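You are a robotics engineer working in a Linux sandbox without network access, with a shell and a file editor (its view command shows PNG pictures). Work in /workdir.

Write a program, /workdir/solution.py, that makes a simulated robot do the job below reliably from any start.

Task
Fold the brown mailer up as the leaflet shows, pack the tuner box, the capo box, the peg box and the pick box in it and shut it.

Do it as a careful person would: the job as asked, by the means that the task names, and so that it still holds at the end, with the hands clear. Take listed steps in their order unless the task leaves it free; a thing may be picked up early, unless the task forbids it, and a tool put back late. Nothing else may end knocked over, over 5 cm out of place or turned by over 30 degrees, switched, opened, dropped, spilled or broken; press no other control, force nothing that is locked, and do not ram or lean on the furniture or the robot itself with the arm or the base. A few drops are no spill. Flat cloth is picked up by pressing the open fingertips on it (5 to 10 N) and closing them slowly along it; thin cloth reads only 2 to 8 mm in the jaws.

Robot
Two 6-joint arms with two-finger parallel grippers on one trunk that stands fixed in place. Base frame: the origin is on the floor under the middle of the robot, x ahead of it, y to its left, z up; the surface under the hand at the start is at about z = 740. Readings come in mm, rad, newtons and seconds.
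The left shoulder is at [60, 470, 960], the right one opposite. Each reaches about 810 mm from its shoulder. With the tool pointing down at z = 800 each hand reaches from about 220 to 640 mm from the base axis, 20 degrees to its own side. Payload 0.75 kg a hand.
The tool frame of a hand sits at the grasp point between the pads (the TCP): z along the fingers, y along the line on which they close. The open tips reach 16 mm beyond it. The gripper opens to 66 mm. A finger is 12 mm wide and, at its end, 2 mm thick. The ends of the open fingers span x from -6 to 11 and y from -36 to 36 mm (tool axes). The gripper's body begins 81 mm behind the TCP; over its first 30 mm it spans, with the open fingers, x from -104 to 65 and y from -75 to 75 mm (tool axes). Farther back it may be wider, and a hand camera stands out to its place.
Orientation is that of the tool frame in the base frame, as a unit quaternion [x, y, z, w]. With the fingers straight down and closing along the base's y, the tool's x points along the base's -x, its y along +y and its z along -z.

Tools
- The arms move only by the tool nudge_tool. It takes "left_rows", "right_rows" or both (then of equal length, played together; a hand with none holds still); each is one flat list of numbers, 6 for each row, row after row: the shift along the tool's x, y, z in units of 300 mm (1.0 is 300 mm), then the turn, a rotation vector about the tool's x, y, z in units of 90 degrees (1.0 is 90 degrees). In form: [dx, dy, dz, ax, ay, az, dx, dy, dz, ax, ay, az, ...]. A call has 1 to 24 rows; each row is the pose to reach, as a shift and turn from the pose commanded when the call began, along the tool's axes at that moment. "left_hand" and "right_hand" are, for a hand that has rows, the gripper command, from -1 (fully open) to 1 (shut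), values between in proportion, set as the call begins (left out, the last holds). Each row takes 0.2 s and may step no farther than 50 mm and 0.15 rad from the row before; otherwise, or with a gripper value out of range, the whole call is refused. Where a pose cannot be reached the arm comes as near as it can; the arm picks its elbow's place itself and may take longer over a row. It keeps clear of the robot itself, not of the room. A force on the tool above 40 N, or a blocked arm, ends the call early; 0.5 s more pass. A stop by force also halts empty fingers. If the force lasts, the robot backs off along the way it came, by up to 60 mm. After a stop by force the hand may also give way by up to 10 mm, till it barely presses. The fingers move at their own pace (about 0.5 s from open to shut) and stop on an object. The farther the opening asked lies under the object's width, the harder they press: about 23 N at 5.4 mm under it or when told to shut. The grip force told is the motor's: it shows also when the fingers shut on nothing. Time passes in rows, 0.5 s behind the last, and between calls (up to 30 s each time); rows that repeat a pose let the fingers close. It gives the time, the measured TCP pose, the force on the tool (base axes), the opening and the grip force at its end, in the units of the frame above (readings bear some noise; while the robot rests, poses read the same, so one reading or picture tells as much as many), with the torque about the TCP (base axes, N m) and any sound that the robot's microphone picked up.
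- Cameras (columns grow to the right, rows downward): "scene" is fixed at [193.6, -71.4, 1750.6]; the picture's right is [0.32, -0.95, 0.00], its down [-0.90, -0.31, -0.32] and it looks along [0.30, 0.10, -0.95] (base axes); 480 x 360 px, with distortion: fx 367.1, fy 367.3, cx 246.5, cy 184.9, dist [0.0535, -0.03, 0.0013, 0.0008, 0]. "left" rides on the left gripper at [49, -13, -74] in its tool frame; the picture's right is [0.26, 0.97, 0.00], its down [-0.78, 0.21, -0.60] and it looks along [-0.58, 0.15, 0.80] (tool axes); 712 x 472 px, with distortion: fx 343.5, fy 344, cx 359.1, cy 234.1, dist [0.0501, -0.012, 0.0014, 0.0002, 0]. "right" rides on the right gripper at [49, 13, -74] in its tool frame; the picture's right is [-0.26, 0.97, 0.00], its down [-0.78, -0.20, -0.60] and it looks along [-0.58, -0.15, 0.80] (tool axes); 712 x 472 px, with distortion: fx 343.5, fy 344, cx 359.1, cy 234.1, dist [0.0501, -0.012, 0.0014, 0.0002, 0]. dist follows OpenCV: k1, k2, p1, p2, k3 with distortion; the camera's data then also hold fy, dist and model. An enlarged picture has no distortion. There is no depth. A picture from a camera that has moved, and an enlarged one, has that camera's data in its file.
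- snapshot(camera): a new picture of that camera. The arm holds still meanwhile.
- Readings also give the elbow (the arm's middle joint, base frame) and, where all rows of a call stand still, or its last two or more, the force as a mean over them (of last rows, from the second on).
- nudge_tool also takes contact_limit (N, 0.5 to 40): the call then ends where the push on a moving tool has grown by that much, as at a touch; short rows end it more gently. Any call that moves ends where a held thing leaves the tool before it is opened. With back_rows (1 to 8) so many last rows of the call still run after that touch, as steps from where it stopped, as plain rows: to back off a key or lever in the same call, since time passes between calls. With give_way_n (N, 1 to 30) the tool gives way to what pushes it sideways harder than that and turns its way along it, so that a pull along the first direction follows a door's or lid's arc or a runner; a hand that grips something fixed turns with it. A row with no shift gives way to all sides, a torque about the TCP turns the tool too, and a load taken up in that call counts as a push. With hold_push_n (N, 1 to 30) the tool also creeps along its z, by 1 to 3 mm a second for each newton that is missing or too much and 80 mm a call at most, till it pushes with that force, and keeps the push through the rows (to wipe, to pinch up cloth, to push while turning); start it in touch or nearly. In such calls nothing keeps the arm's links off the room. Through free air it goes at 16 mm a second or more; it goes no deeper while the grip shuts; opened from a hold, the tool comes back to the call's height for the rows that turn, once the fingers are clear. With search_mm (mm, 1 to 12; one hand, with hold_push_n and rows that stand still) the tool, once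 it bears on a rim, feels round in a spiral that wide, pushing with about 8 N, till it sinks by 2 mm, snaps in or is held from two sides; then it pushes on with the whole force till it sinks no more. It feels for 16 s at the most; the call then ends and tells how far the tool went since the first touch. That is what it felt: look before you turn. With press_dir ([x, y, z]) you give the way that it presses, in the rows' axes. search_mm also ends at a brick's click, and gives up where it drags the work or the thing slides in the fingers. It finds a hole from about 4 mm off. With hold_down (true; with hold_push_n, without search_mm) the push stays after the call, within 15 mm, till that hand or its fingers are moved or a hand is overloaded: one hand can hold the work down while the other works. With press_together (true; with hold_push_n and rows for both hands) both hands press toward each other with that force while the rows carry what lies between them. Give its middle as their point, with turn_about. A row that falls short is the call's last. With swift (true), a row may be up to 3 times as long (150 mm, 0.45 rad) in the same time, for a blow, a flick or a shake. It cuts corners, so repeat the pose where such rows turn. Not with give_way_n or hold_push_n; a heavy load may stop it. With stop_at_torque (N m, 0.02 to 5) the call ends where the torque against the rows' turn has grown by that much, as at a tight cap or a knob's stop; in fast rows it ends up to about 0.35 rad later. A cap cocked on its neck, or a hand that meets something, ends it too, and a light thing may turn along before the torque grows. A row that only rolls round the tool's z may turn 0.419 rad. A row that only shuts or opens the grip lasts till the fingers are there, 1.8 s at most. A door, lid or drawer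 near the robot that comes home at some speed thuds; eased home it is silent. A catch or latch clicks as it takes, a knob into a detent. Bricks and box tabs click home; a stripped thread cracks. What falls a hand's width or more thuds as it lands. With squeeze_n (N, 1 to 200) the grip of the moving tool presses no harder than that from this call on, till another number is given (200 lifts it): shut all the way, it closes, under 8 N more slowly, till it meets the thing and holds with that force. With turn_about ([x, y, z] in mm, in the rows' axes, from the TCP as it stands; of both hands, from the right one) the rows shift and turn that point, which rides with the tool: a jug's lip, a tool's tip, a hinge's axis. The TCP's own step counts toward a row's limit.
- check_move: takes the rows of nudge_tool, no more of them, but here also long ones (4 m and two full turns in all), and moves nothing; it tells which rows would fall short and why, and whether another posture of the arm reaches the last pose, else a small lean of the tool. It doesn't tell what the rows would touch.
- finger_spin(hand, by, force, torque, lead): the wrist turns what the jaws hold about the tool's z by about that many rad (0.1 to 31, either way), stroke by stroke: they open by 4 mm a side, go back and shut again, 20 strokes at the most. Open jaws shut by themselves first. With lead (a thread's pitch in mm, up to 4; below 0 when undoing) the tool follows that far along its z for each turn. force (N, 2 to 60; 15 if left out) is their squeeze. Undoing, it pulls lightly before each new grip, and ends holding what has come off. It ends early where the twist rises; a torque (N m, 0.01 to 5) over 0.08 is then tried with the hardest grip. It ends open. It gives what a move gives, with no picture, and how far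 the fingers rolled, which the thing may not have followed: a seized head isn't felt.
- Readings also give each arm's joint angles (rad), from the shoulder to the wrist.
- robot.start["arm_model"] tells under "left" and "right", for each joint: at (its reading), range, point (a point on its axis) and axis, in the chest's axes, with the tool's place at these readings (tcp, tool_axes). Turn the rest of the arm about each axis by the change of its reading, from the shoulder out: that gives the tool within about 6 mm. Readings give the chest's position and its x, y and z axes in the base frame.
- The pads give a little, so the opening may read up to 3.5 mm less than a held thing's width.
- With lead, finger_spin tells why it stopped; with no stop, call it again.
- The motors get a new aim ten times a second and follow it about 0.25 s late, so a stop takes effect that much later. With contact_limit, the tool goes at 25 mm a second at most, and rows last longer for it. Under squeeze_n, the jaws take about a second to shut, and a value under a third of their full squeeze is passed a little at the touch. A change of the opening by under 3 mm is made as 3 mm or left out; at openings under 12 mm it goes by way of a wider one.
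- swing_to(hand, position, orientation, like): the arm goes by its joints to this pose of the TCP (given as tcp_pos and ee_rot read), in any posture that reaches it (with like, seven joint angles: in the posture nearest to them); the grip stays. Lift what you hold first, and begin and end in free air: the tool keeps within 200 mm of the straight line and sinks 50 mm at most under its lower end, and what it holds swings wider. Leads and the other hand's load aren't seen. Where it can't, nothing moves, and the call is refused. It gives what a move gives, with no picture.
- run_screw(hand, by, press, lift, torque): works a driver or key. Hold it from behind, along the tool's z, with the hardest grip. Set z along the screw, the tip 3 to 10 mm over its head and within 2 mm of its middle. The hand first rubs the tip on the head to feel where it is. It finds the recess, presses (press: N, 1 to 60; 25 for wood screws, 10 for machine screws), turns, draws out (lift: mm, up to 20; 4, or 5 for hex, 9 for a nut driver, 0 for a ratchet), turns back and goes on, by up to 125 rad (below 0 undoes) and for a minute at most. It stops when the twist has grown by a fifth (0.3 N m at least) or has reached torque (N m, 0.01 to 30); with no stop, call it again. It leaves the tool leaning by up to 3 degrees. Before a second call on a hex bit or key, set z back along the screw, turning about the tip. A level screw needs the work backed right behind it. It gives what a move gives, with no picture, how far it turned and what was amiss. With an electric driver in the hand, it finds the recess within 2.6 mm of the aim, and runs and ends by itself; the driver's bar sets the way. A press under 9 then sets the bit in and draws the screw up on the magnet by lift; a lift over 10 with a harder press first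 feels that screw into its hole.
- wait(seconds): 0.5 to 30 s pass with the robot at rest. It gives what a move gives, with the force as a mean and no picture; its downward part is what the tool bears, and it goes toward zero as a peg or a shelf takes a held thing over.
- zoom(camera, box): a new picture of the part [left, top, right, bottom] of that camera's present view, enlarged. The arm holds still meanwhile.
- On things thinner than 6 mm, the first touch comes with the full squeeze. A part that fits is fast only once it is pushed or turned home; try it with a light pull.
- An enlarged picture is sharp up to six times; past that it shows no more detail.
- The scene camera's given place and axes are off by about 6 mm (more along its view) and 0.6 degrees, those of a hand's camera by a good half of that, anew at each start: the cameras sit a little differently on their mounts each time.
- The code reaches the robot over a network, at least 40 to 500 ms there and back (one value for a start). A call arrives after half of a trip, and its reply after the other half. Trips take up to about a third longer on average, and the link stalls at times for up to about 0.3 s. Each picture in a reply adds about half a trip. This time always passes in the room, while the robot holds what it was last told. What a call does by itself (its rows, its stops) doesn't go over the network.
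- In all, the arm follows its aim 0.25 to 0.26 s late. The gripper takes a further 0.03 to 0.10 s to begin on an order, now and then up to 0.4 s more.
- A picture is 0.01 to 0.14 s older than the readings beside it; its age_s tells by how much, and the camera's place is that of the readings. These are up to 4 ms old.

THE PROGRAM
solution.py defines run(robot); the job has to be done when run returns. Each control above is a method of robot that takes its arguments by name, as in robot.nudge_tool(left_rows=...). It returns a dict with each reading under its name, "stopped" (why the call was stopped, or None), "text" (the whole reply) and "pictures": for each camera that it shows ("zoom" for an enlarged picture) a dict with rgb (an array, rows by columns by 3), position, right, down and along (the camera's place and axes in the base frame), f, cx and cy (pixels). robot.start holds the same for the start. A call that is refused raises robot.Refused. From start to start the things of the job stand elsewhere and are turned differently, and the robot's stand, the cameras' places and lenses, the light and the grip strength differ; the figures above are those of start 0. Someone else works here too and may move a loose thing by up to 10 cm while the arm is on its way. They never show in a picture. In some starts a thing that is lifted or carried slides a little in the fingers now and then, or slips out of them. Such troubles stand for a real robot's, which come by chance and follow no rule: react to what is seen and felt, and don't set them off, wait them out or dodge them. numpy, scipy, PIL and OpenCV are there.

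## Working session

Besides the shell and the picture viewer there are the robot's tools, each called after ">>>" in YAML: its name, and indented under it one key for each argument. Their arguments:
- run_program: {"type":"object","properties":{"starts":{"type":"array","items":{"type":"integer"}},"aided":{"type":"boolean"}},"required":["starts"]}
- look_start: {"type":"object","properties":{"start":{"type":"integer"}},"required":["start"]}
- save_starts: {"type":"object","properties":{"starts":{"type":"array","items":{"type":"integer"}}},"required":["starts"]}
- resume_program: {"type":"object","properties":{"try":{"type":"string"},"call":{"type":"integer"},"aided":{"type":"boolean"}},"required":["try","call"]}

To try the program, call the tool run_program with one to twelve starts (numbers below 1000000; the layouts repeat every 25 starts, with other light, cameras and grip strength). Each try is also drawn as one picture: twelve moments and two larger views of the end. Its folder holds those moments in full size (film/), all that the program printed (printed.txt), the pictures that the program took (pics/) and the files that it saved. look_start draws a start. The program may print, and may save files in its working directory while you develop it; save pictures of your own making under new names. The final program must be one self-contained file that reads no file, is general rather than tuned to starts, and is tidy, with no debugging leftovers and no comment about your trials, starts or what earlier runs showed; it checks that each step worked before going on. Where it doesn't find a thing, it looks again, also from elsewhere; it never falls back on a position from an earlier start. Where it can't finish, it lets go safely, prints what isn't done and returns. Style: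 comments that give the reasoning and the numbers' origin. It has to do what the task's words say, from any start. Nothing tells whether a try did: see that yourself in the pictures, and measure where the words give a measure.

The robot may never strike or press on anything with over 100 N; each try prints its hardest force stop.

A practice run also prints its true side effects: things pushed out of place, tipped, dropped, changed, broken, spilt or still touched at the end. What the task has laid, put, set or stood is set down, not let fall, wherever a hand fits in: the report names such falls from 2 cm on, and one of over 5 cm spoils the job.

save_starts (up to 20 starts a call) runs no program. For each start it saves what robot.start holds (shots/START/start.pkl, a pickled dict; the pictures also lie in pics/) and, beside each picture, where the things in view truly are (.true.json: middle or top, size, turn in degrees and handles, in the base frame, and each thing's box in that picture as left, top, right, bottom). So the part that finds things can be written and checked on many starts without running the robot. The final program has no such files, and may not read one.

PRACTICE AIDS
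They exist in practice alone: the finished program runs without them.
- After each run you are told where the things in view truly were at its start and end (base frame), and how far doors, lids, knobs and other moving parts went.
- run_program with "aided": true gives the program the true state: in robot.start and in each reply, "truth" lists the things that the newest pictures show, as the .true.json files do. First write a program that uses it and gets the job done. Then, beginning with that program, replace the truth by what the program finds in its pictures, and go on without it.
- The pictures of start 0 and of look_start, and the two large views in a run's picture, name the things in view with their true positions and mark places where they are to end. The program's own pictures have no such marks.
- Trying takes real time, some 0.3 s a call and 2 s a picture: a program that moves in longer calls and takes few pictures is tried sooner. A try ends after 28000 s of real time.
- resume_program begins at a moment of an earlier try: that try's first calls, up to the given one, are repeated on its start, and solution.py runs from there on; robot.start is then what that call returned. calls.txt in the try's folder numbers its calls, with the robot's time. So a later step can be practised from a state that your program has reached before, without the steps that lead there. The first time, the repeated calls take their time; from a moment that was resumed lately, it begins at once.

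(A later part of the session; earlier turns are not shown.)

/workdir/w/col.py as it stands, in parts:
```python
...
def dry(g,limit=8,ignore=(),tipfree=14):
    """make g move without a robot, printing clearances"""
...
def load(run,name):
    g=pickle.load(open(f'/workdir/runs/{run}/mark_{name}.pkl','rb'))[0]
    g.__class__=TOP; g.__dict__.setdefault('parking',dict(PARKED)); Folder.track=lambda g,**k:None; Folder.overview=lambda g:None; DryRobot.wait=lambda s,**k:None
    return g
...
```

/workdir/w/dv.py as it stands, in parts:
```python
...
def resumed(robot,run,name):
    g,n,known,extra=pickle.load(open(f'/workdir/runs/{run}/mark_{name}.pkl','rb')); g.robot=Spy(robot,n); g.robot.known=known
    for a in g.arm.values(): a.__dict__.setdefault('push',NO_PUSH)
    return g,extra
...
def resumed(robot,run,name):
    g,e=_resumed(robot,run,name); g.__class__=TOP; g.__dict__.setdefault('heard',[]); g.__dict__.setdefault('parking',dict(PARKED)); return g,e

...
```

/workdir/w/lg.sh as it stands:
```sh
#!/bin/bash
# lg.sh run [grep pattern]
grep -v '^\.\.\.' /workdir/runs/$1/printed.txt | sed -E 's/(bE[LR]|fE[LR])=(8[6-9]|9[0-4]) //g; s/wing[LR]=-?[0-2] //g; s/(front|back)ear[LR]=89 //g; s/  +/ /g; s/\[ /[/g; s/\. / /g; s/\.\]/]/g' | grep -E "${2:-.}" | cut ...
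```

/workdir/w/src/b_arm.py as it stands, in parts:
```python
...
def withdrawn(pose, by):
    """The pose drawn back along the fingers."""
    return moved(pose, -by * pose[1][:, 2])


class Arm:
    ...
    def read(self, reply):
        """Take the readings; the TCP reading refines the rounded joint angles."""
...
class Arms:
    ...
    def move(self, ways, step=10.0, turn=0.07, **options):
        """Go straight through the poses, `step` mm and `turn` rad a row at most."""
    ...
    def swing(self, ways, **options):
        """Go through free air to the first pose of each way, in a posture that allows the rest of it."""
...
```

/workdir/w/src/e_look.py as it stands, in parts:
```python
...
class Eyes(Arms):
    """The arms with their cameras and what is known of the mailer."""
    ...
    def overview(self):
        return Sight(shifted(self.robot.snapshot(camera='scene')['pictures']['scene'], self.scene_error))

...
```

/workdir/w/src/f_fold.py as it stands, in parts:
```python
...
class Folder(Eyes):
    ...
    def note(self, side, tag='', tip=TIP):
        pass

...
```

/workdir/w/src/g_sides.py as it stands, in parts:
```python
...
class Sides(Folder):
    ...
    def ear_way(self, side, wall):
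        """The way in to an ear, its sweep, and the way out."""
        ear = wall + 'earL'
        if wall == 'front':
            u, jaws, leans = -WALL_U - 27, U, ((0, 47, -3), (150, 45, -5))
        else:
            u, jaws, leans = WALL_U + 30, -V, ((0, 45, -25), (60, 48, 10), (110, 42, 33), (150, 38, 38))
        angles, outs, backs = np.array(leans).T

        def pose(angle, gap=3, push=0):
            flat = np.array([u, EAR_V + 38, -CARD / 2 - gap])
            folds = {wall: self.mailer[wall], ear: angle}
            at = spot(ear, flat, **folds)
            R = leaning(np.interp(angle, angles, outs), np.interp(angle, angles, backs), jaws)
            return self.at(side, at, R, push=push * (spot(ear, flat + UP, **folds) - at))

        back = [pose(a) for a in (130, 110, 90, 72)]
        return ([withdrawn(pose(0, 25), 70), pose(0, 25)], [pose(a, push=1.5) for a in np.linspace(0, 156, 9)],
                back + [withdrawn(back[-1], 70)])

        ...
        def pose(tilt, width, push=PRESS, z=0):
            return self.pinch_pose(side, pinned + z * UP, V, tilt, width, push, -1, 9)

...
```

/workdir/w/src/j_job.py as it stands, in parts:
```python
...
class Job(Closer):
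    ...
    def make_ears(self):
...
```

>>> run_program:
  starts: [0,1,3]
  aided: true

```text
start 0: the program ran to its end; ended at 742 s after 289 calls; force stops 0; side effects: starter box left side is still touched; starter box left inner is still touched; picture: runs/073_start0/film.png
truly, at the start (base frame, mm): brown mailer middle [350.0, 24.0, 741.0], turned -76.0 degrees; tuner box middle [464.0, 289.0, 750.0], turned -63.0 degrees; brown mailer inside top [354.0, 25.0, 743.0], turned -76.0 degrees; capo box middle [688.0, 256.0, 749.0], turned -87.0 degrees; peg box middle [553.0, -230.0, 750.0], turned -60.0 degrees; pick box middle [440.0, -233.0, 749.0], turned -106.0 degrees; brown mailer right front ear middle [298.0, -107.0, 741.0], turned to -0.0 degrees (shut 90.0, open 0.0); brown mailer right wall top middle [388.0, -125.0, 741.0], turned to 0.0 degrees (shut 90.0, open 0.0); brown mailer right outer wall middle [380.0, -94.0, 741.0], turned to -0.0 degrees (shut 90.0, open 0.0); brown mailer right inner wall middle [396.0, -155.0, 741.0], turned to 0.0 degrees (shut 90.0, open 0.0); brown mailer left outer wall middle [320.0, 142.0, 741.0], turned to -0.0 degrees (shut 90.0, open 0.0); brown mailer left wall top middle [312.0, 173.0, 741.0], turned to 0.0 degrees (shut 90.0, open 0.0); brown mailer right back ear middle [458.0, -66.0, 741.0], turned to 0.0 degrees (shut 90.0, open 0.0); brown mailer left inner wall middle [304.0, 203.0, 741.0], turned to 0.0 degrees (shut 90.0, open 0.0); brown mailer front wall middle [269.0, 3.0, 741.0], turned to 0.0 degrees (shut 90.0, open 0.0); brown mailer left back ear middle [402.0, 155.0, 741.0], turned to 0.0 degrees (shut 90.0, open 0.0)
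truly, at the end (base frame, mm): brown mailer middle [397.0, 40.0, 742.0], turned -82.0 degrees; tuner box middle [395.0, 410.0, 750.0], turned -89.0 degrees; brown mailer inside top [401.0, 41.0, 743.0], turned -82.0 degrees; capo box middle [497.0, 410.0, 749.0], turned -89.0 degrees; peg box middle [503.0, -402.0, 750.0], turned -90.0 degrees; pick box middle [404.0, -403.0, 749.0], turned -90.0 degrees; brown mailer left outer wall middle [383.0, 133.0, 771.0], turned to 89.6 degrees (shut 90.0, open 0.0); brown mailer left inner wall middle [385.0, 121.0, 776.0], turned to 116.1 degrees (shut 90.0, open 0.0); brown mailer left front ear middle [352.0, 125.0, 770.0], turned to 89.5 degrees (shut 90.0, open 0.0); brown mailer left wall top middle [384.0, 130.0, 802.0], turned to 51.2 degrees (shut 90.0, open 0.0); brown mailer left back ear middle [417.0, 134.0, 771.0], turned to 89.5 degrees (shut 90.0, open 0.0); brown mailer front wall middle [341.0, 32.0, 770.0], turned to 87.8 degrees (shut 90.0, open 0.0); brown mailer back wall middle [454.0, 48.0, 770.0], turned to 85.4 degrees (shut 90.0, open 0.0); brown mailer left lid wing middle [445.0, 151.0, 854.0], turned to 1.2 degrees (shut 90.0, open 0.0); brown mailer lid middle [460.0, 49.0, 853.0], turned to 0.3 degrees (shut 90.0, open 0.0); brown mailer right front ear middle [378.0, -60.0, 770.0], turned to 75.5 degrees (shut 90.0, open 0.0)
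truly, parts that move: brown mailer right front ear turns from 90 (shut) to 0 (open) degrees: -0 at the start, -29.8 to 158.4 on the way, 75.5 at the end; brown mailer right wall top turns from 90 (shut) to 0 (open) degrees: 0 at the start, 0 to 0.6 on the way, 0.5 at the end; brown mailer right outer wall turns from 90 (shut) to 0 (open) degrees: -0 at the start, -0.3 to 1 on the way, 0.8 at the end; brown mailer right inner wall turns from 90 (shut) to 0 (open) degrees: 0 at the start, 0 to 0 on the way, 0 at the end; brown mailer left outer wall turns from 90 (shut) to 0 (open) degrees: -0 at the start, -0.1 to 90.5 on the way, 89.6 at the end; brown mailer left wall top turns from 90 (shut) to 0 (open) degrees: 0 at the start, -0.8 to 61.1 on the way, 51.2 at the end; brown mailer right back ear turns from 90 (shut) to 0 (open) degrees: 0 at the start, -23 to 117 on the way, 67.2 at the end; brown mailer left inner wall turns from 90 (shut) to 0 (open) degrees: 0 at the start, 0 to 133.9 on the way, 116.1 at the end
90 fER=76 inL=116 outL=90 topL=51 wingL=1 @397,40,8
Traceback (most recent call last):
  File "/workdir/w/dv.py", line 128, in drive
    t=g.robot.t; getattr(g,name)(); mark(g,name); log.append(f'{name}@{g.robot.n}')
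                 ~~~~~~~~~~~~~~~^^
  File "/workdir/w/src/j_job.py", line 61, in make_left
    self.make_side(LEFT)
    ~~~~~~~~~~~~~~^^^^^^
  File "/workdir/w/src/j_job.py", line 55, in make_side
    self.roll_side(side)
    ~~~~~~~~~~~~~~^^^^^^
  File "/workdir/w/src/g_sides.py", line 173, in roll_side
    self.seat_tabs(side)
    ~~~~~~~~~~~~~~^^^^^^
  File "/workdir/w/src/g_sides.py", line 197, in seat_tabs
    raise Trouble('the tabs did not click home')
a_geom.Trouble: the tabs did not click home



                                                                                                                                                                                                                                                                                                                                                                                                                                                                                                                                                                                                                                                                                                                                                                                                                                                                                                                                                                                                                                                                                                                                                                                                                                                                                                                                                                                                                                                                                                                                                            
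get_ready@45 clear_table@85 place_blank@101 fold_front@132 make_back@163 place_for_sides@169 make_ears@208 FAILED make_left: the tabs did not click home
back=85 bEL=90 bER=67 flap=0 front=88 fEL=90 fER=76 inL=116 inR=0 lid=0 outL=90 outR=1 topL=51 topR=0 wingL=1 wingR=0

start 1: the program ran to its end; ended at 755 s after 293 calls; force stops 1, the hardest at 40 N; side effects: none; picture: runs/073_start1/film.png
truly, at the start (base frame, mm): brown mailer middle [323.0, -29.0, 741.0], turned -101.0 degrees; tuner box middle [378.0, 284.0, 750.0], turned -118.0 degrees; brown mailer inside top [327.0, -30.0, 743.0], turned -101.0 degrees; capo box middle [513.0, 248.0, 749.0], turned -106.0 degrees; peg box middle [564.0, -276.0, 750.0], turned -86.0 degrees; pick box middle [352.0, -281.0, 749.0], turned -80.0 degrees; brown mailer left inner wall middle [360.0, 152.0, 741.0], turned to 0.0 degrees (shut 90.0, open 0.0); brown mailer left wall top middle [354.0, 122.0, 741.0], turned to 0.0 degrees (shut 90.0, open 0.0); brown mailer left outer wall middle [347.0, 90.0, 741.0], turned to -0.0 degrees (shut 90.0, open 0.0); brown mailer left back ear middle [427.0, 66.0, 741.0], turned to 0.0 degrees (shut 90.0, open 0.0); brown mailer left front ear middle [265.0, 99.0, 741.0], turned to -0.0 degrees (shut 90.0, open 0.0); brown mailer left lid wing middle [508.0, 38.0, 741.0], turned to 0.0 degrees (shut 90.0, open 0.0); brown mailer right outer wall middle [299.0, -149.0, 741.0], turned to -0.0 degrees (shut 90.0, open 0.0); brown mailer right wall top middle [292.0, -180.0, 741.0], turned to 0.0 degrees (shut 90.0, open 0.0); brown mailer right inner wall middle [286.0, -211.0, 741.0], turned to 0.0 degrees (shut 90.0, open 0.0); brown mailer right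 back ear middle [381.0, -158.0, 741.0], turned to 0.0 degrees (shut 90.0, open 0.0)
truly, at the end (base frame, mm): brown mailer middle [403.0, 24.0, 741.0], turned -83.0 degrees; tuner box middle [404.0, 405.0, 750.0], turned -90.0 degrees; brown mailer inside top [406.0, 25.0, 743.0], turned -83.0 degrees; capo box middle [505.0, 404.0, 749.0], turned -90.0 degrees; peg box middle [502.0, -409.0, 750.0], turned -90.0 degrees; pick box middle [401.0, -408.0, 749.0], turned -90.0 degrees; brown mailer left front ear middle [357.0, 110.0, 771.0], turned to 88.3 degrees (shut 90.0, open 0.0); brown mailer left outer wall middle [387.0, 145.0, 742.0], turned to 0.0 degrees (shut 90.0, open 0.0); brown mailer left wall top middle [383.0, 176.0, 744.0], turned to 40.1 degrees (shut 90.0, open 0.0); brown mailer left back ear middle [447.0, 145.0, 768.0], turned to 0.0 degrees (shut 90.0, open 0.0); brown mailer left inner wall middle [380.0, 195.0, 769.0], turned to 14.6 degrees (shut 90.0, open 0.0); brown mailer front wall middle [344.0, 17.0, 770.0], turned to 83.1 degrees (shut 90.0, open 0.0); brown mailer back wall middle [462.0, 32.0, 770.0], turned to 81.4 degrees (shut 90.0, open 0.0); brown mailer left lid wing middle [453.0, 133.0, 853.0], turned to 23.7 degrees (shut 90.0, open 0.0); brown mailer lid middle [474.0, 34.0, 851.0], turned to 0.1 degrees (shut 90.0, open 0.0); brown mailer right front ear middle [380.0, -72.0, 771.0], turned to 82.3 degrees (shut 90.0, open 0.0)
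truly, parts that move: brown mailer left inner wall turns from 90 (shut) to 0 (open) degrees: 0 at the start, 0 to 36.9 on the way, 14.6 at the end; brown mailer left wall top turns from 90 (shut) to 0 (open) degrees: 0 at the start, -1 to 74.3 on the way, 40.1 at the end; brown mailer left outer wall turns from 90 (shut) to 0 (open) degrees: -0 at the start, -3.3 to 2.8 on the way, 0 at the end; brown mailer left back ear turns from 90 (shut) to 0 (open) degrees: 0 at the start, -10.1 to 15.1 on the way, 0 at the end; brown mailer left front ear turns from 90 (shut) to 0 (open) degrees: -0 at the start, -11.1 to 169.5 on the way, 88.3 at the end; brown mailer left lid wing turns from 90 (shut) to 0 (open) degrees: 0 at the start, 0 to 45.3 on the way, 23.7 at the end; brown mailer right outer wall turns from 90 (shut) to 0 (open) degrees: -0 at the start, -0.1 to 11 on the way, 0.7 at the end; brown mailer right wall top turns from 90 (shut) to 0 (open) degrees: 0 at the start, 0 to 0.3 on the way, 0.2 at the end
=83 fEL=88 fER=82 inL=15 topL=40 wingL=24 @403,24,7
Traceback (most recent call last):
  File "/workdir/w/dv.py", line 128, in drive
    t=g.robot.t; getattr(g,name)(); mark(g,name); log.append(f'{name}@{g.robot.n}')
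                 ~~~~~~~~~~~~~~~^^
  File "/workdir/w/src/j_job.py", line 61, in make_left
    self.make_side(LEFT)
    ~~~~~~~~~~~~~~^^^^^^
  File "/workdir/w/src/j_job.py", line 55, in make_side
    self.roll_side(side)
    ~~~~~~~~~~~~~~^^^^^^
  File "/workdir/w/src/g_sides.py", line 173, in roll_side
    self.seat_tabs(side)
    ~~~~~~~~~~~~~~^^^^^^
  File "/workdir/w/src/g_sides.py", line 197, in seat_tabs
    raise Trouble('the tabs did not click home')
a_geom.Trouble: the tabs did not click home



                                                                                                                                                                                                                                                                                                                                                                                                                                                                                                                                                                                                                                                                                                                                                                                                                                                                                                                                                                                                                                                                                                                                                                                                                                                                                                                                                                                                                                                                                                                                                            
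get_ready@45 clear_table@85 place_blank@101 fold_front@132 make_back@163 place_for_sides@169 make_ears@209 FAILED make_left: the tabs did not click home
back=81 bEL=0 bER=-9 flap=0 front=83 fEL=88 fER=82 inL=15 inR=-0 lid=0 outL=0 outR=1 topL=40 topR=0 wingL=24 wingR=-1

start 3: the program ran to its end; ended at 512 s after 199 calls; force stops 1, the hardest at 40 N; side effects: none; picture: runs/073_start3/film.png
truly, at the start (base frame, mm): brown mailer middle [337.0, -20.0, 741.0], turned -103.0 degrees; tuner box middle [488.0, 322.0, 750.0], turned -114.0 degrees; brown mailer inside top [341.0, -21.0, 743.0], turned -103.0 degrees; capo box middle [504.0, 158.0, 749.0], turned -70.0 degrees; peg box middle [606.0, -334.0, 750.0], turned -95.0 degrees; pick box middle [427.0, -270.0, 749.0], turned -104.0 degrees; brown mailer left outer wall middle [364.0, 99.0, 741.0], turned to -0.0 degrees (shut 90.0, open 0.0); brown mailer left wall top middle [371.0, 130.0, 741.0], turned to 0.0 degrees (shut 90.0, open 0.0); brown mailer left front ear middle [282.0, 110.0, 741.0], turned to -0.0 degrees (shut 90.0, open 0.0); brown mailer left inner wall middle [378.0, 161.0, 741.0], turned to 0.0 degrees (shut 90.0, open 0.0); brown mailer left back ear middle [443.0, 73.0, 741.0], turned to 0.0 degrees (shut 90.0, open 0.0); brown mailer right inner wall middle [297.0, -201.0, 741.0], turned to 0.0 degrees (shut 90.0, open 0.0); brown mailer right wall top middle [304.0, -170.0, 741.0], turned to 0.0 degrees (shut 90.0, open 0.0); brown mailer front wall middle [256.0, -2.0, 741.0], turned to 0.0 degrees (shut 90.0, open 0.0); brown mailer right back ear middle [393.0, -150.0, 741.0], turned to 0.0 degrees (shut 90.0, open 0.0); brown mailer right outer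 wall middle [311.0, -139.0, 741.0], turned to -0.0 degrees (shut 90.0, open 0.0)
truly, at the end (base frame, mm): brown mailer middle [398.0, 2.0, 741.0], turned -90.0 degrees; tuner box middle [400.0, 401.0, 750.0], turned -91.0 degrees; brown mailer inside top [402.0, 2.0, 743.0], turned -90.0 degrees; capo box middle [500.0, 403.0, 749.0], turned -91.0 degrees; peg box middle [495.0, -411.0, 750.0], turned -91.0 degrees; pick box middle [394.0, -410.0, 749.0], turned -91.0 degrees; brown mailer front wall middle [337.0, 2.0, 769.0], turned to 78.7 degrees (shut 90.0, open 0.0); brown mailer right front ear middle [361.0, -87.0, 773.0], turned to 91.6 degrees (shut 90.0, open 0.0); brown mailer right back ear middle [441.0, -90.0, 776.0], turned to 85.1 degrees (shut 90.0, open 0.0); brown mailer back wall middle [464.0, 2.0, 768.0], turned to 68.6 degrees (shut 90.0, open 0.0); brown mailer right outer wall middle [398.0, -120.0, 742.0], turned to 0.0 degrees (shut 90.0, open 0.0); brown mailer right wall top middle [398.0, -152.0, 742.0], turned to 0.4 degrees (shut 90.0, open 0.0); brown mailer lid middle [495.0, 2.0, 845.0], turned to -0.1 degrees (shut 90.0, open 0.0); brown mailer left front ear middle [330.0, 115.0, 767.0], turned to -19.4 degrees (shut 90.0, open 0.0); brown mailer left outer wall middle [399.0, 124.0, 742.0], turned to 0.1 degrees (shut 90.0, open 0.0); brown mailer right inner wall middle [398.0, -183.0, 742.0], turned to -0.0 degrees (shut 90.0, open 0.0)
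truly, parts that move: brown mailer left outer wall turns from 90 (shut) to 0 (open) degrees: -0 at the start, -0 to 1.7 on the way, 0.1 at the end; brown mailer left wall top turns from 90 (shut) to 0 (open) degrees: 0 at the start, 0 to 0.5 on the way, 0.5 at the end; brown mailer left front ear turns from 90 (shut) to 0 (open) degrees: -0 at the start, -44.2 to -0 on the way, -19.4 at the end; brown mailer left inner wall turns from 90 (shut) to 0 (open) degrees: 0 at the start, 0 to 0 on the way, -0 at the end; brown mailer left back ear turns from 90 (shut) to 0 (open) degrees: 0 at the start, -9.6 to 0.3 on the way, -9.5 at the end; brown mailer right inner wall turns from 90 (shut) to 0 (open) degrees: 0 at the start, 0 to 0 on the way, -0 at the end; brown mailer right wall top turns from 90 (shut) to 0 (open) degrees: 0 at the start, 0 to 0.4 on the way, 0.4 at the end; brown mailer front wall turns from 90 (shut) to 0 (open) degrees: 0 at the start, 0 to 150.7 on the way, 78.7 at the end
"/workdir/w/src/g_sides.py", line 57, in fold_ears
    self.swing({side: [pose for way in ways.values() for part in way for pose in part]}, jaws={side: SHUT})
    ~~~~~~~~~~^^^^^^^^^^^^^^^^^^^^^^^^^^^^^^^^^^^^^^^^^^^^^^^^^^^^^^^^^^^^^^^^^^^^^^^^^^^^^^^^^^^^^^^^^^^^^
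  File "/workdir/w/src/b_arm.py", line 298, in swing
    self.play({side: [(q, NO_PUSH) for q in interp1d(rows, line, axis=0)(at)] for side, line in lines.items()}, **options)
    ~~~~~~~~~^^^^^^^^^^^^^^^^^^^^^^^^^^^^^^^^^^^^^^^^^^^^^^^^^^^^^^^^^^^^^^^^^^^^^^^^^^^^^^^^^^^^^^^^^^^^^^^^^^^^^^^^^^^^^
  File "/workdir/w/src/b_arm.py", line 264, in play
    raise Trouble('the move was stopped: ' + stopped)
a_geom.Trouble: the move was stopped: a row fell short



                                                                                                                                                                                                                                                                                                                                                                                                                                                                                                                                                                                                                                                                                                                                                                                                                                                                                                                                                                                                                                                                                                                                                                                                                                                                                                                                                                                                                                                                                                                                                            
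get_ready@45 clear_table@85 place_blank@101 fold_front@135 make_back@166 place_for_sides@172 FAILED make_ears: the move was stopped: a row fell short
back=69 bEL=-10 bER=85 flap=1 front=79 fEL=-19 fER=92 inL=-0 inR=-0 lid=-0 outL=0 outR=0 topL=0 topR=0 wingL=0 wingR=0
```

```bash
cd /workdir; echo S0; w/lg.sh 073_start0 ' (outside|over|back|held|at ear|ear|stood|pinch|low) |TRACK|click|!!' | tail -n +2 | cut -c1-150; echo S1;  w/lg.sh 073_start1 ' (over|held|at ear|ear|stood) |TRACK|click|!!'| head -24| cut -c1-150; echo S3;  w/lg.sh 073_start3 ' (over|held|at ear|ear|stood) |TRACK|click|!!' 260
```

```text
S0
126 over l tip [-17.5 59 25.9] lag [-1.3 1 -4 ] F [-6 2 12] w 35.2 sq 3.0 front=143 fEL=-17 fER=-17 @343,70,-7
127 over l tip [-15.6 58.9 23.9] lag [-3.1 1.1 -2 ] F [-5 -1 13] w 35.9 sq 3.4 front=146 fEL=-27 fER=-27 @343,70,-7
129 back l tip [-61.8 60 41.4] lag [0.4 -0 1.7] F [4 -3 -2] w 34.0 sq 0.1 front=87 fEL=-14 fER=-14 @343,70,-7
141 over l tip [22.4 -9.9 6.3] lag [-1.4 -0.1 -0.9] F [2 -2 -1] w 0.0 sq 18.1 back=2 front=87 fEL=-14 fER=-14 lid=1 @342,73,-5 z760 tilt18
158 held r tip [-26.3 -65.9 51.1] lag [8.8 -6.1 -0.4] F [-1 -3 11] w 3.8 sq 23.1 back=146 bER=-23 front=87 fER=-14 lid=3 wingR=-6 @337,64,5
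159 back r tip [58.6 -67.9 92.2] lag [1.5 -4.1 -2.9] F [-2 0 2] w 2.2 sq 23.3 back=87 bER=-10 front=87 fER=-14 @344,63,2
163 TRACK x=343.7 y=59.6 yaw=1.7 front=82 back=86 agree 313 0.80 | TRUE bEL=-10 fEL=-14 @344,63,2
169 TRACK x=393.7 y=8.2 yaw=-0.1 front=82 back=83 agree 319 0.78 | TRUE fEL=-14 fER=-14 @395,12,0
175 at ear r tip [-85.1 -127.9 25 ] lag [-0.5 -0.1 -0.6] F [-1 -1 1] w 0.0 sq 17.4 back=83 bEL=-10 front=87 fEL=-14 fER=-14 @395,11,0
176 ear r tip [-45 -56.2 29 ] lag [4.9 -1 2 ] F [-1 -0 -1] w 0.0 sq 16.8 back=83 bEL=-10 bER=-10 front=76 fEL=-14 fER=158 @395,11,0
179 at ear r tip [85.5 -127.3 26.7] lag [0.1 -0.7 1.1] F [2 1 -1] w 0.0 sq 16.7 back=83 bEL=-10 bER=-10 front=75 fEL=-14 @395,11,0
181 ear r tip [45 -59.9 34.5] lag [-5.1 2.8 -0.8] F [-2 -3 -1] w 0.0 sq 17.0 back=79 bER=116 front=76 fEL=-14 @406,22,8
189 TRACK x=404.2 y=15.5 yaw=7.8 front=69 back=77 agree 353 0.75 | TRUE bEL=-10 fEL=-13 fER=75 @406,19,8
194 at ear l tip [-93 129.5 16.1] lag [3 -1.5 0.9] F [-2 2 -1] w 0.0 sq 18.1 back=78 bER=67 front=70 fEL=-13 fER=75 @406,19,8
195 ear l tip [-52.7 57 33.3] lag [5.5 0.1 0.5] F [0 1 -2] w 0.0 sq 17.6 back=78 bEL=-10 bER=67 front=72 fEL=165 fER=75 @406,19,8
198 at ear l tip [87.4 128.4 25.6] lag [0.6 -0.4 -0.6] F [3 -1 0] w 0.0 sq 18.1 back=78 bEL=-10 bER=67 front=72 fER=75 @406,19,9
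200 ear l tip [44.7 57.6 36.2] lag [-1.7 -0.4 -1.2] F [-1 1 -0] w 0.0 sq 17.8 back=68 bEL=150 bER=67 front=72 fEL=97 fER=75 @406,19,9
208 TRACK x=405.2 y=16.4 yaw=8.0 front=70 back=68 agree 383 0.78 | TRUE fEL=97 fER=75 @406,20,8
226 stood l tip [48.1 108.4 107.4] lag [4.7 -0.4 2.1] F [5 -2 -1] w 0.1 sq 0.0 back=92 bER=67 front=72 fEL=97 fER=75 lid=6 wingL=9 @406,19,8
230 stood l tip [-62.8 77.2 46.1] lag [1.8 -1.2 2.7] F [-2 0 -3] w 0.0 sq 0.1 back=86 bER=67 front=92 fEL=97 fER=75 lid=1 @406,19,8
255 pinch l tip [-4.6 50.2 59.2] lag [1.6 -2.6 2.7] F [-0 0 0] w 51.4 sq 0.9 back=85 bER=67 front=88 fEL=97 fER=75 inL=76 outL=89 topL=26 @400,37,9
256 pinch l tip [-4.7 54.5 45.9] lag [1.7 -4.3 3.6] F [-4 5 1] w 45.8 sq 0.3 back=85 bER=67 front=88 fEL=97 fER=75 inL=96 outL=90 topL=25 @400,37,9
257 pinch l tip [-3.3 61.4 34.4] lag [0.3 -5 3.5] F [0 -0 2] w 37.9 sq 0.0 back=85 bER=67 front=88 fER=75 inL=116 outL=86 topL=22 @400,37,9
261 pinch l tip [-2.5 70.7 22.4] lag [-0.5 -5.8 3.1] F [1 -1 1] w 28.3 sq 1.2 back=85 front=88 fER=75 inL=132 outL=90 topL=20 @398,41,8
262 low l tip [-2.1 76.3 10.1] lag [-0.9 -1 -1.1] F [-3 8 1] w 34.2 sq 0.7 back=85 front=88 fER=75 inL=130 outL=89 topL=19 @400,34,9
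263 low l tip [-3.3 79.9 7.7] lag [0.3 0.9 1.3] F [2 -4 1] w 25.6 sq 3.3 back=85 front=88 fER=75 inL=134 outL=90 topL=24 @397,34,8 z746 tilt2
264 low l tip [-3.7 85.6 6.6] lag [0.7 -0.8 2.4] F [2 -3 1] w 19.1 sq 10.3 back=85 front=88 fER=75 inL=129 outL=90 topL=38 @397,36,8 z757 tilt10
 raise Trouble('the tabs did not click home')
a_geom.Trouble: the tabs did not click home
get_ready@45 clear_table@85 place_blank@101 fold_front@132 make_back@163 place_for_sides@169 make_ears@208 FAILED make_left: the tabs did not click ho
S1
126 over l tip [-17.7 60.1 24.1] lag [-1 -0.1 -2.2] F [-8 2 9] w 35.4 sq 2.4 front=138 fEL=-7 fER=-7 @353,69,-11
127 over l tip [-17.4 60.3 23.5] lag [-1.4 -0.3 -1.6] F [-9 4 9] w 35.2 sq 1.8 front=140 fEL=-11 fER=-11 @353,69,-11
141 over l tip [20.5 -11.3 6.4] lag [0.4 1.3 -0.9] F [-2 2 1] w 0.0 sq 16.0 back=2 front=82 lid=1 wingR=3 @346,73,-6 z759 tilt18
158 held r tip [-27.2 -65.5 51.4] lag [9.8 -6.5 -0.7] F [2 4 10] w 3.8 sq 21.1 back=146 bER=-24 front=82 lid=4 wingR=-7 @345,64,1
163 TRACK x=344.6 y=61.9 yaw=1.2 front=97 back=86 agree 377 0.66 | TRUE bEL=-10 @350,62,1
169 TRACK x=397.1 y=5.5 yaw=0.2 front=95 back=83 agree 381 0.70 | TRUE @402,5,0
175 at ear r tip [-80.3 -127.8 29.6] lag [0.5 -0.2 0.9] F [0 0 -0] w 0.0 sq 15.8 back=83 bEL=-10 front=82 @402,5,0
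176 ear r tip [-36 -56.3 25.4] lag [2.1 -0.8 1.5] F [4 2 -2] w 0.0 sq 14.9 back=81 bEL=-10 bER=-10 front=62 fER=171 @414,15,8
179 at ear r tip [84.8 -127.3 29 ] lag [0.9 -0.7 -1.2] F [3 1 0] w 0.0 sq 15.1 back=81 bEL=-10 bER=-10 front=66 @414,15,8
181 ear r tip [43.3 -58 35.4] lag [-3.3 0.8 -1.6] F [-1 -0 -0] w 0.0 sq 15.3 back=81 bER=-10 front=69 fER=102 @414,15,8
189 TRACK x=389.3 y=9.7 yaw=2.0 front=78 back=67 agree 368 0.14 | TRUE bEL=-10 fER=82 @413,13,8
195 at ear l tip [-85 127.2 23 ] lag [-2 0.8 -0.6] F [1 -2 -0] w 0.0 sq 16.2 back=81 bER=-10 front=66 fER=82 @413,13,8
196 ear l tip [-45.7 56.7 30.4] lag [3.7 0.4 1.6] F [1 1 -1] w 0.0 sq 15.9 back=81 bEL=-10 bER=-10 front=67 fEL=170 fER=82 @414,13,8
199 at ear l tip [90.7 126.3 20.5] lag [0.8 1.7 -1.7] F [5 -2 -1] w 0.0 sq 16.1 back=81 bEL=-10 front=67 fEL=100 fER=82 @413,13,8
201 ear l tip [93.3 90 51.4] lag [-44.1 -32.9 -14.6] F [1 17 12] w 0.0 sq 16.3 back=106 bEL=14 front=67 fEL=100 fER=82 outL=-2 outR=1 topL=2 wingL=44 
209 TRACK x=399.0 y=10.0 yaw=9.5 front=71 back=80 agree 387 0.27 | TRUE fEL=100 fER=82 topL=1 wingL=24 @412,11,12
227 stood l tip [41.9 104.3 106.4] lag [10.9 3.7 3.1] F [2 -2 -2] w 0.0 sq 12.4 back=97 bER=-10 front=67 fEL=100 fER=82 wingL=24 @412,10,12
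231 stood l tip [-61.2 77.5 46.3] lag [0.2 -1.5 2.6] F [-3 1 -2] w 0.0 sq 13.2 back=86 bER=-10 front=88 fEL=100 fER=82 inL=13 @413,9,11
 !! call 244 STOP stopped in row 1 (right hand): the force on the tool passed its limit at 40 N (the readings are from after the stop); the commanded 
 raise Trouble('the tabs did not click home')
a_geom.Trouble: the tabs did not click home
get_ready@45 clear_table@85 place_blank@101 fold_front@132 make_back@163 place_for_sides@169 make_ears@209 FAILED make_left: the tabs did not click ho
S3
 !! call 118 STOP stopped in row 2 (left hand): the force on the tool passed its limit at 40 N (the readings are from after the stop); the commanded pose is now the measured one
129 over l tip [-19.7 59.7 27.6] lag [1 0.3 -5.7] F [-8 4 14] w 35.4 sq 2.8 front=144 fEL=-21 fER=-21 @358,65,-9
130 over l tip [-17.6 59.9 25.3] lag [-1.2 0.1 -3.4] F [-8 1 14] w 35.6 sq 3.7 front=149 fEL=-36 fER=-36 @359,65,-9
144 over l tip [18.9 -9.2 4.9] lag [2 -0.8 0.5] F [-3 4 2] w 0.0 sq 24.4 back=2 front=89 fEL=-21 fER=-22 @365,67,-8 z761 tilt17
161 held r tip [-19.4 -71.5 50.9] lag [1.9 -0.5 -0.2] F [1 -2 9] w 3.1 sq 31.0 back=146 bER=-23 front=89 fER=-21 lid=2 wingR=-4 @340,55,4
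166 TRACK x=344.5 y=56.5 yaw=2.0 front=89 back=85 agree 382 0.66 | TRUE bEL=-10 fEL=-19 @344,53,2
172 TRACK x=397.5 y=4.8 yaw=-0.4 front=89 back=82 agree 383 0.71 | TRUE fEL=-19 fER=-21 @397,1,-1
178 at ear r tip [-83.8 -129.7 25.3] lag [1.3 1.7 2.7] F [-1 -1 -2] w 0.0 sq 23.9 back=82 bEL=-10 front=89 fEL=-19 fER=-21 @398,1,-1
179 ear r tip [-40.3 -54.9 28.7] lag [3.8 -2.2 0.2] F [3 2 -1] w 0.0 sq 24.0 back=82 bEL=-10 bER=-10 front=79 fEL=-19 fER=156 @398,1,-1
182 at ear r tip [85.8 -126.9 30.3] lag [0.2 -1.1 -2.9] F [1 1 0] w 0.0 sq 24.0 back=82 bEL=-10 bER=-10 front=79 fEL=-19 @398,1,-1
184 ear r tip [44 -58.2 36.9] lag [-3.6 1.1 -2.9] F [-0 -1 0] w 0.0 sq 24.2 back=69 bER=145 front=79 fEL=-19 @398,3,0
192 TRACK x=398.3 y=5.6 yaw=0.1 front=76 back=68 agree 337 0.83 | TRUE fEL=-19 @399,2,0
 !! call 197 left hand out of reach, approached as far as the arm can: row 2 (row 2: the arm can't take that pose from this posture; short by 7.0 mm and 0.035 rad)
```

```bash
cd /workdir; w/lg.sh 073_start0 '^2(3[2-9]|4|5[0-5])' 170 | sed -E 's/lag \[[^]]*\] F \[[^]]*\]//; s/bER=67//; s/fER=75//' | tail -14; sed -n '170,182p' runs/073_start1/calls.txt | cut -c1-150; cat > solution.py <<'E'
import sys
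sys.path.insert(0,'/workdir/w')
from col import *
def run(robot):
    g,_=resumed(robot,'073_start1','place_for_sides'); side=RIGHT
    g.pin(-side); g.note(LEFT,'pin')
    ways = {wall: g.ear_way(side, wall) for wall in ('front', 'back')}
    g.swing({side: [pose for way in ways.values() for part in way for pose in part]}, jaws={side: SHUT})
    a,b,c=ways['front']; g.move({side:a},step=16,turn=.1); g.note(LEFT,'pin')
    for p in b:
        g.move({side:[p]},step=8); g.note(RIGHT,'sweep'); g.note(LEFT,'pin')
    g.overview()
E
```

```text
237 raised l tip [-8.3 178.1 56.5]  w 1.9 sq 22.5 back=85  front=88 fEL=97  inL=15 outL=26 topL=3 @401,38,9
238 raised l tip [-9.7 157.1 79.7]  w 1.9 sq 23.3 back=85  front=88  inL=16 outL=44 topL=4 @400,38,9
239 raised l tip [-9.1 130.4 96.5]  w 1.9 sq 23.0 back=85  front=88  inL=14 outL=62 topL=3 @400,38,9 z743 tilt1
240 raised l tip [-7.9 112.6 103.8]  w 1.9 sq 23.1 back=85  front=88 fEL=97  inL=15 outL=72 topL=3 @401,38,9 z744 tilt1
244 let go l tip [-2.5 199.4 117.8]  w 30.0 sq 0.1 back=85  front=88 fEL=97  inL=12 @400,38,9
247 behind l tip [-3.7 210.4 45.8]  w 58.0 sq 0.1 back=85  front=88 fEL=97  inL=12 lid=1 @400,37,9
248 roll l tip [-3.3 144.5 89.6]  w 57.9 sq 0.0 back=85  front=88  inL=20 outL=55 topL=5 @400,37,9
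249 roll l tip [-4.1 129.2 100.4]  w 57.9 sq 0.1 back=85  front=88  inL=19 outL=63 topL=5 @400,37,9
250 roll l tip [-4 99 107.3]  w 57.9 sq 0.1 back=85  front=88  inL=19 outL=79 topL=5 @400,37,9
251 roll l tip [-4.9 73.2 103.7]  w 57.8 sq 0.0 back=85  front=88 fEL=97  inL=22 outL=90 topL=8 @400,37,9
252 roll l tip [-4.9 61.2 96.1]  w 58.0 sq 0.1 back=85  front=88 fEL=97  inL=33 outL=90 topL=14 @400,37,9
253 roll l tip [-4.9 53.3 86.5]  w 58.0 sq 0.1 back=85  front=88 fEL=97  inL=40 outL=90 topL=23 @400,37,9
254 roll l tip [-4.7 48.2 71.8]  w 58.3 sq 0.1 back=85  front=88 fEL=97  inL=58 outL=90 topL=25 @400,37,9
255 pinch l tip [-4.6 50.2 59.2]  w 51.4 sq 0.9 back=85  front=88 fEL=97  inL=76 outL=89 topL=26 @400,37,9
170 405.8 s nudge_tool
171 409.4 s nudge_tool
172 412.8 s nudge_tool
173 416.1 s nudge_tool
174 419.4 s nudge_tool
175 421.7 s nudge_tool
176 426.5 s nudge_tool
177 433.1 s wait
178 436.3 s nudge_tool
179 440.9 s nudge_tool
180 444.3 s nudge_tool
181 447.5 s nudge_tool
182 454.1 s wait
```

>>> resume_program:
  try: "073_start1"
  call: 169
  aided: true

```text
start 1: the program ran to its end; ended at 435 s after 16 calls; force stops 0; side effects: starter box is still touched; starter box right front ear is still touched; picture: runs/074_start1/film.png
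truly, at the start (base frame, mm): brown mailer middle [323.0, -29.0, 741.0], turned -101.0 degrees; tuner box middle [378.0, 284.0, 750.0], turned -118.0 degrees; brown mailer inside top [327.0, -30.0, 743.0], turned -101.0 degrees; capo box middle [513.0, 248.0, 749.0], turned -106.0 degrees; peg box middle [564.0, -276.0, 750.0], turned -86.0 degrees; pick box middle [352.0, -281.0, 749.0], turned -80.0 degrees; brown mailer left inner wall middle [360.0, 152.0, 741.0], turned to 0.0 degrees (shut 90.0, open 0.0); brown mailer left wall top middle [354.0, 122.0, 741.0], turned to 0.0 degrees (shut 90.0, open 0.0); brown mailer left outer wall middle [347.0, 90.0, 741.0], turned to -0.0 degrees (shut 90.0, open 0.0); brown mailer left back ear middle [427.0, 66.0, 741.0], turned to 0.0 degrees (shut 90.0, open 0.0); brown mailer left front ear middle [265.0, 99.0, 741.0], turned to -0.0 degrees (shut 90.0, open 0.0); brown mailer left lid wing middle [508.0, 38.0, 741.0], turned to 0.0 degrees (shut 90.0, open 0.0); brown mailer right outer wall middle [299.0, -149.0, 741.0], turned to -0.0 degrees (shut 90.0, open 0.0); brown mailer right wall top middle [292.0, -180.0, 741.0], turned to 0.0 degrees (shut 90.0, open 0.0); brown mailer right inner wall middle [286.0, -211.0, 741.0], turned to 0.0 degrees (shut 90.0, open 0.0); brown mailer right back ear middle [381.0, -158.0, 741.0], turned to 0.0 degrees (shut 90.0, open 0.0)
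truly, at the end (base frame, mm): brown mailer middle [405.0, 8.0, 741.0], turned -88.0 degrees; tuner box middle [404.0, 405.0, 750.0], turned -90.0 degrees; brown mailer inside top [409.0, 8.0, 743.0], turned -88.0 degrees; capo box middle [505.0, 404.0, 749.0], turned -90.0 degrees; peg box middle [502.0, -409.0, 750.0], turned -90.0 degrees; pick box middle [401.0, -408.0, 749.0], turned -90.0 degrees; brown mailer right front ear middle [353.0, -62.0, 770.0], turned to 157.3 degrees (shut 90.0, open 0.0); brown mailer front wall middle [342.0, 5.0, 769.0], turned to 73.6 degrees (shut 90.0, open 0.0); brown mailer right outer wall middle [409.0, -114.0, 741.0], turned to 0.0 degrees (shut 90.0, open 0.0); brown mailer back wall middle [464.0, 10.0, 770.0], turned to 82.3 degrees (shut 90.0, open 0.0); brown mailer left outer wall middle [401.0, 130.0, 742.0], turned to 0.0 degrees (shut 90.0, open 0.0); brown mailer left front ear middle [338.0, 120.0, 767.0], turned to -0.7 degrees (shut 90.0, open 0.0); brown mailer right wall top middle [411.0, -146.0, 742.0], turned to 0.3 degrees (shut 90.0, open 0.0); brown mailer left back ear middle [464.0, 124.0, 768.0], turned to -10.1 degrees (shut 90.0, open 0.0); brown mailer right back ear middle [472.0, -104.0, 768.0], turned to -10.1 degrees (shut 90.0, open 0.0); brown mailer left wall top middle [400.0, 161.0, 742.0], turned to 0.4 degrees (shut 90.0, open 0.0)
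truly, parts that move: brown mailer left inner wall turns from 90 (shut) to 0 (open) degrees: 0 at the start, 0 to 0 on the way, -0 at the end; brown mailer left wall top turns from 90 (shut) to 0 (open) degrees: 0 at the start, 0 to 0.5 on the way, 0.4 at the end; brown mailer left outer wall turns from 90 (shut) to 0 (open) degrees: -0 at the start, -0 to 1.7 on the way, 0 at the end; brown mailer left back ear turns from 90 (shut) to 0 (open) degrees: 0 at the start, -10.1 to 0.3 on the way, -10.1 at the end; brown mailer left front ear turns from 90 (shut) to 0 (open) degrees: -0 at the start, -11.1 to -0 on the way, -0.7 at the end; brown mailer left lid wing turns from 90 (shut) to 0 (open) degrees: 0 at the start, 0 to 0.2 on the way, 0.2 at the end; brown mailer right outer wall turns from 90 (shut) to 0 (open) degrees: -0 at the start, -0.1 to 0.8 on the way, 0 at the end; brown mailer right wall top turns from 90 (shut) to 0 (open) degrees: 0 at the start, 0 to 0.3 on the way, 0.3 at the end
 w 0.0 sq 16.3 back=83 bEL=-10 front=82 @402,5,0
176 sweep r tip [ -55.5 -129.    28.6] lag [-2.3  1.   0.2] F [-1. -0. -1.] w 0.0 sq 14.9 back=83 bEL=-10 bER=-10 front=89 fER=10 @402,5,0
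176 pin l tip [-12.   24.5   4.1] lag [ 1.  -0.5 -1.1] F [ 1. -2. 12.] w 0.0 sq 15.9 back=83 bEL=-10 bER=-10 front=89 fER=10 @402,5,0
177 sweep r tip [ -42.4 -127.1   27.6] lag [-2.5 -0.2  0.2] F [ 1.  1. -1.] w 0.0 sq 14.6 back=83 bEL=-10 bER=-10 front=95 fER=21 @402,5,0
177 pin l tip [-12.   24.5   4.1] lag [ 1.  -0.5 -1.1] F [ 1. -1. 13.] w 0.0 sq 16.5 back=83 bEL=-10 bER=-10 front=95 fER=21 @402,5,0
178 sweep r tip [ -30.3 -123.1   28.1] lag [-2.7  0.8 -1.3] F [-1. -1.  2.] w 0.0 sq 15.0 back=82 bEL=-10 bER=-10 front=94 fER=29 @405,8,2
178 pin l tip [-10.2  26.1   4. ] lag [-0.8 -2.1 -1. ] F [ 0.  0. 12.] w 0.0 sq 16.8 back=82 bEL=-10 bER=-10 front=94 fER=29 @405,8,2
179 sweep r tip [ -23.3 -112.8   27. ] lag [-0.  -0.9 -1. ] F [-4. -2.  1.] w 0.0 sq 15.2 back=82 bEL=-10 bER=-10 front=93 fER=50 @405,8,2
179 pin l tip [-10.1  26.1   4. ] lag [-0.9 -2.1 -1. ] F [-0.  1. 13.] w 0.0 sq 16.4 back=82 bEL=-10 bER=-10 front=93 fER=50 @405,8,2
180 sweep r tip [ -18.4 -101.2   26.2] lag [ 1.2 -1.1 -0.7] F [-1. -3.  0.] w 0.0 sq 15.3 back=82 bEL=-10 bER=-10 front=87 fER=74 @405,8,2
180 pin l tip [-10.1  26.1   4. ] lag [-0.9 -2.1 -1. ] F [-1.  1. 12.] w 0.0 sq 15.7 back=82 bEL=-10 bER=-10 front=87 fER=74 @405,8,2
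181 sweep r tip [-16.8 -87.3  25.8] lag [ 1.6 -2.2 -0.4] F [-2. -2.  0.] w 0.0 sq 14.8 back=82 bEL=-10 bER=-10 front=81 fER=98 @405,8,2
181 pin l tip [-10.1  26.1   4. ] lag [-0.9 -2.1 -1. ] F [ 0.  1. 12.] w 0.0 sq 16.3 back=82 bEL=-10 bER=-10 front=81 fER=98 @405,8,2
182 sweep r tip [-21.2 -75.3  24.9] lag [ 3.6 -1.4  0.7] F [-1. -2. -1.] w 0.0 sq 15.0 back=82 bEL=-10 bER=-10 front=78 fER=117 @405,8,2
182 pin l tip [-10.1  26.1   4. ] lag [-0.9 -2.1 -1. ] F [ 2.  0. 12.] w 0.0 sq 16.3 back=82 bEL=-10 bER=-10 front=78 fER=117 @405,8,2
183 sweep r tip [-27.2 -63.7  26. ] lag [ 3.2 -1.9  0. ] F [ 1. -1. -0.] w 0.0 sq 15.2 back=82 bEL=-10 bER=-10 front=75 fER=137 @405,8,2
183 pin l tip [-10.1  26.1   4. ] lag [-0.9 -2.1 -1. ] F [ 1. -0. 12.] w 0.0 sq 16.0 back=82 bEL=-10 bER=-10 front=75 fER=137 @405,8,2
184 sweep r tip [-39.3 -55.5  23.6] lag [ 5.4 -1.6  3.3] F [ 3.  1. -2.] w 0.0 sq 15.1 back=82 bEL=-10 bER=-10 front=74 fER=157 @405,8,2
184 pin l tip [-10.2  26.1   4. ] lag [-0.8 -2.1 -1. ] F [-0.  1. 12.] w 0.0 sq 16.3 back=82 bEL=-10 bER=-10 front=74 fER=157 @405,8,2
```

```bash
cd /workdir/w; python - <<'E'
p='src/g_sides.py'; s=open(p).read()
s=s.replace("u, jaws, leans = -WALL_U - 27, U, ((0, 47, -3), (150, 45, -5))","u, jaws, leans = -WALL_U - 13, U, ((0, 42, 22), (70, 46, 2), (150, 45, -5))")
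s=s.replace("u, jaws, leans = WALL_U + 30, -V,","u, jaws, leans = WALL_U + 14, -V,")
s=s.replace("flat = np.array([u, EAR_V + 38, -CARD / 2 - gap])","flat = np.array([u, EAR_V + 41, -CARD / 2 - gap])")
s=s.replace("return ([withdrawn(pose(0, 25), 70), pose(0, 25)], [pose(a, push=1.5) for a in np.linspace(0, 156, 9)],","return ([withdrawn(pose(-22, 12), 70), pose(-22, 12)], [pose(a, push=1.2) for a in np.linspace(0, 146, 9)],")
open(p,'w').write(s)
E
cat > t2.py <<'E'
from col import *
g=dry(load('073_start3','place_for_sides'),ignore=('floor',),tipfree=12,limit=12); g.heard=[]; g.shut_width=0; Folder.mailer_view=lambda g:0
np.set_printoptions(precision=2)
fl=Eyes.free_line
def f(self,arm,goal):
    l=fl(self,arm,goal); print('    line',arm.name,l[0],'->',l[-1],'min|q4| %.2f'%np.abs(l[:,4]).min()); return l
Eyes.free_line=f
g.make_ears()
E
python t2.py; grep -n "197" ../runs/073_start3/calls.txt
```

```text
    line left [ 0.33 -0.36  2.11  0.02  1.39  0.38] -> [ 0.87  0.48  1.51  0.15  0.9  -2.32] min|q4| 0.90
pin:28 n=29    
pin:29 n=12 Lf-/front:9@10 Lf+/front:11@10   
    line right [ 0.36 -0.36  2.11 -0.1   1.41  0.34] -> [ 0.82  0.24  2.52 -0.7  -0.42 -0.01] min|q4| 0.00
fold_ears:57 n=18 Lf-/front:9@0 Lf+/front:11@0  q4=0.06 
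fold_ears:59 n=6 Lf-/front:9@0 Lf+/front:11@0   
fold_ears:61 n=20 Rf+/frontearR:-7@6 Rf-/frontearR:-3@4 Rf+/front:2@19 Rbar/wingR:5@16 Rcam/frontearR:6@19 Lf-/front:9@0   
fold_ears:66 n=11 Rf+/frontearR:-10@0 Rf-/frontearR:-7@0 Rbar/wingR:4@2   
fold_ears:59 n=19 Rf+/table:11@18   
fold_ears:61 n=26 Rf-/frontearR:-9@22 Rf-/backearR:-6@4 Rf+/backearR:-1@6 Rf+/frontearR:-0@25 Rbar/wingR:4@4 Rbar/frontearR:8@25  q4=0.26 
fold_ears:66 n=15 Rf-/frontearR:-9@0 Rf+/backearR:-8@0 Rf-/backearR:-3@2 Rf+/frontearR:1@0  q4=0.28 
    line right [ 0.53  0.44  2.14 -1.54 -0.55 -1.14] -> [ 0.36 -0.36  2.11 -0.1   1.41  0.34] min|q4| 0.00
make_ears:44 n=34   q4=0.04 
unpin:33 n=10    
    line left [ 0.87  0.48  1.5   0.15  0.9  -2.32] -> [ 0.33 -0.36  2.11  0.02  1.39  0.38] min|q4| 0.90
make_ears:46 n=29    
    line right [ 0.36 -0.36  2.11 -0.1   1.41  0.34] -> [ 0.91  0.51  1.47  0.02  0.93 -2.33] min|q4| 0.93
pin:28 n=29    
pin:29 n=12    
    line left [ 0.33 -0.36  2.11  0.02  1.39  0.38] -> [ 0.75  0.28  2.54 -0.62 -0.5   0.01] min|q4| 0.01
fold_ears:57 n=17 Lbar/deck:10@16  q4=0.01 
fold_ears:59 n=6 Lf-/table:5@5 Lf+/table:6@5 Lf+/frontearL:6@5 Lbar/deck:10@0   
fold_ears:61 n=20 Lf+/frontearL:-6@2 Lf-/frontearL:-4@4 Lf-/table:7@0 Lf+/table:8@0   
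fold_ears:66 n=12 Lf-/frontearL:-9@0 Lf+/frontearL:-8@0   
fold_ears:59 n=19 Lf-/table:5@18 Lbar/wingL:9@18 Lf+/table:10@18 Lbar/table:11@18 Lf+/backearL:12@18 Lf-/backearL:12@18   
fold_ears:61 n=26 Lf+/backearL:-6@4 Lf+/frontearL:-4@24 Lf-/backearL:-2@4 Lbar/wingL:2@2 Lf-/frontearL:2@25 Lf-/table:7@0  q4=0.28 
fold_ears:66 n=15 Lf-/backearL:-8@0 Lf+/backearL:-4@2 Lf+/frontearL:-3@0 Lf-/frontearL:5@0   
    line left [ 0.46  0.43  2.12 -1.51 -0.6  -1.04] -> [ 0.33 -0.36  2.11  0.02  1.39  0.38] min|q4| 0.00
make_ears:44 n=33   q4=0.03 
unpin:33 n=10    
    line right [ 0.91  0.5   1.47  0.02  0.94 -2.32] -> [ 0.36 -0.36  2.11 -0.1   1.41  0.34] min|q4| 0.94
make_ears:46 n=29    
197:197 510.0 s nudge_tool
```

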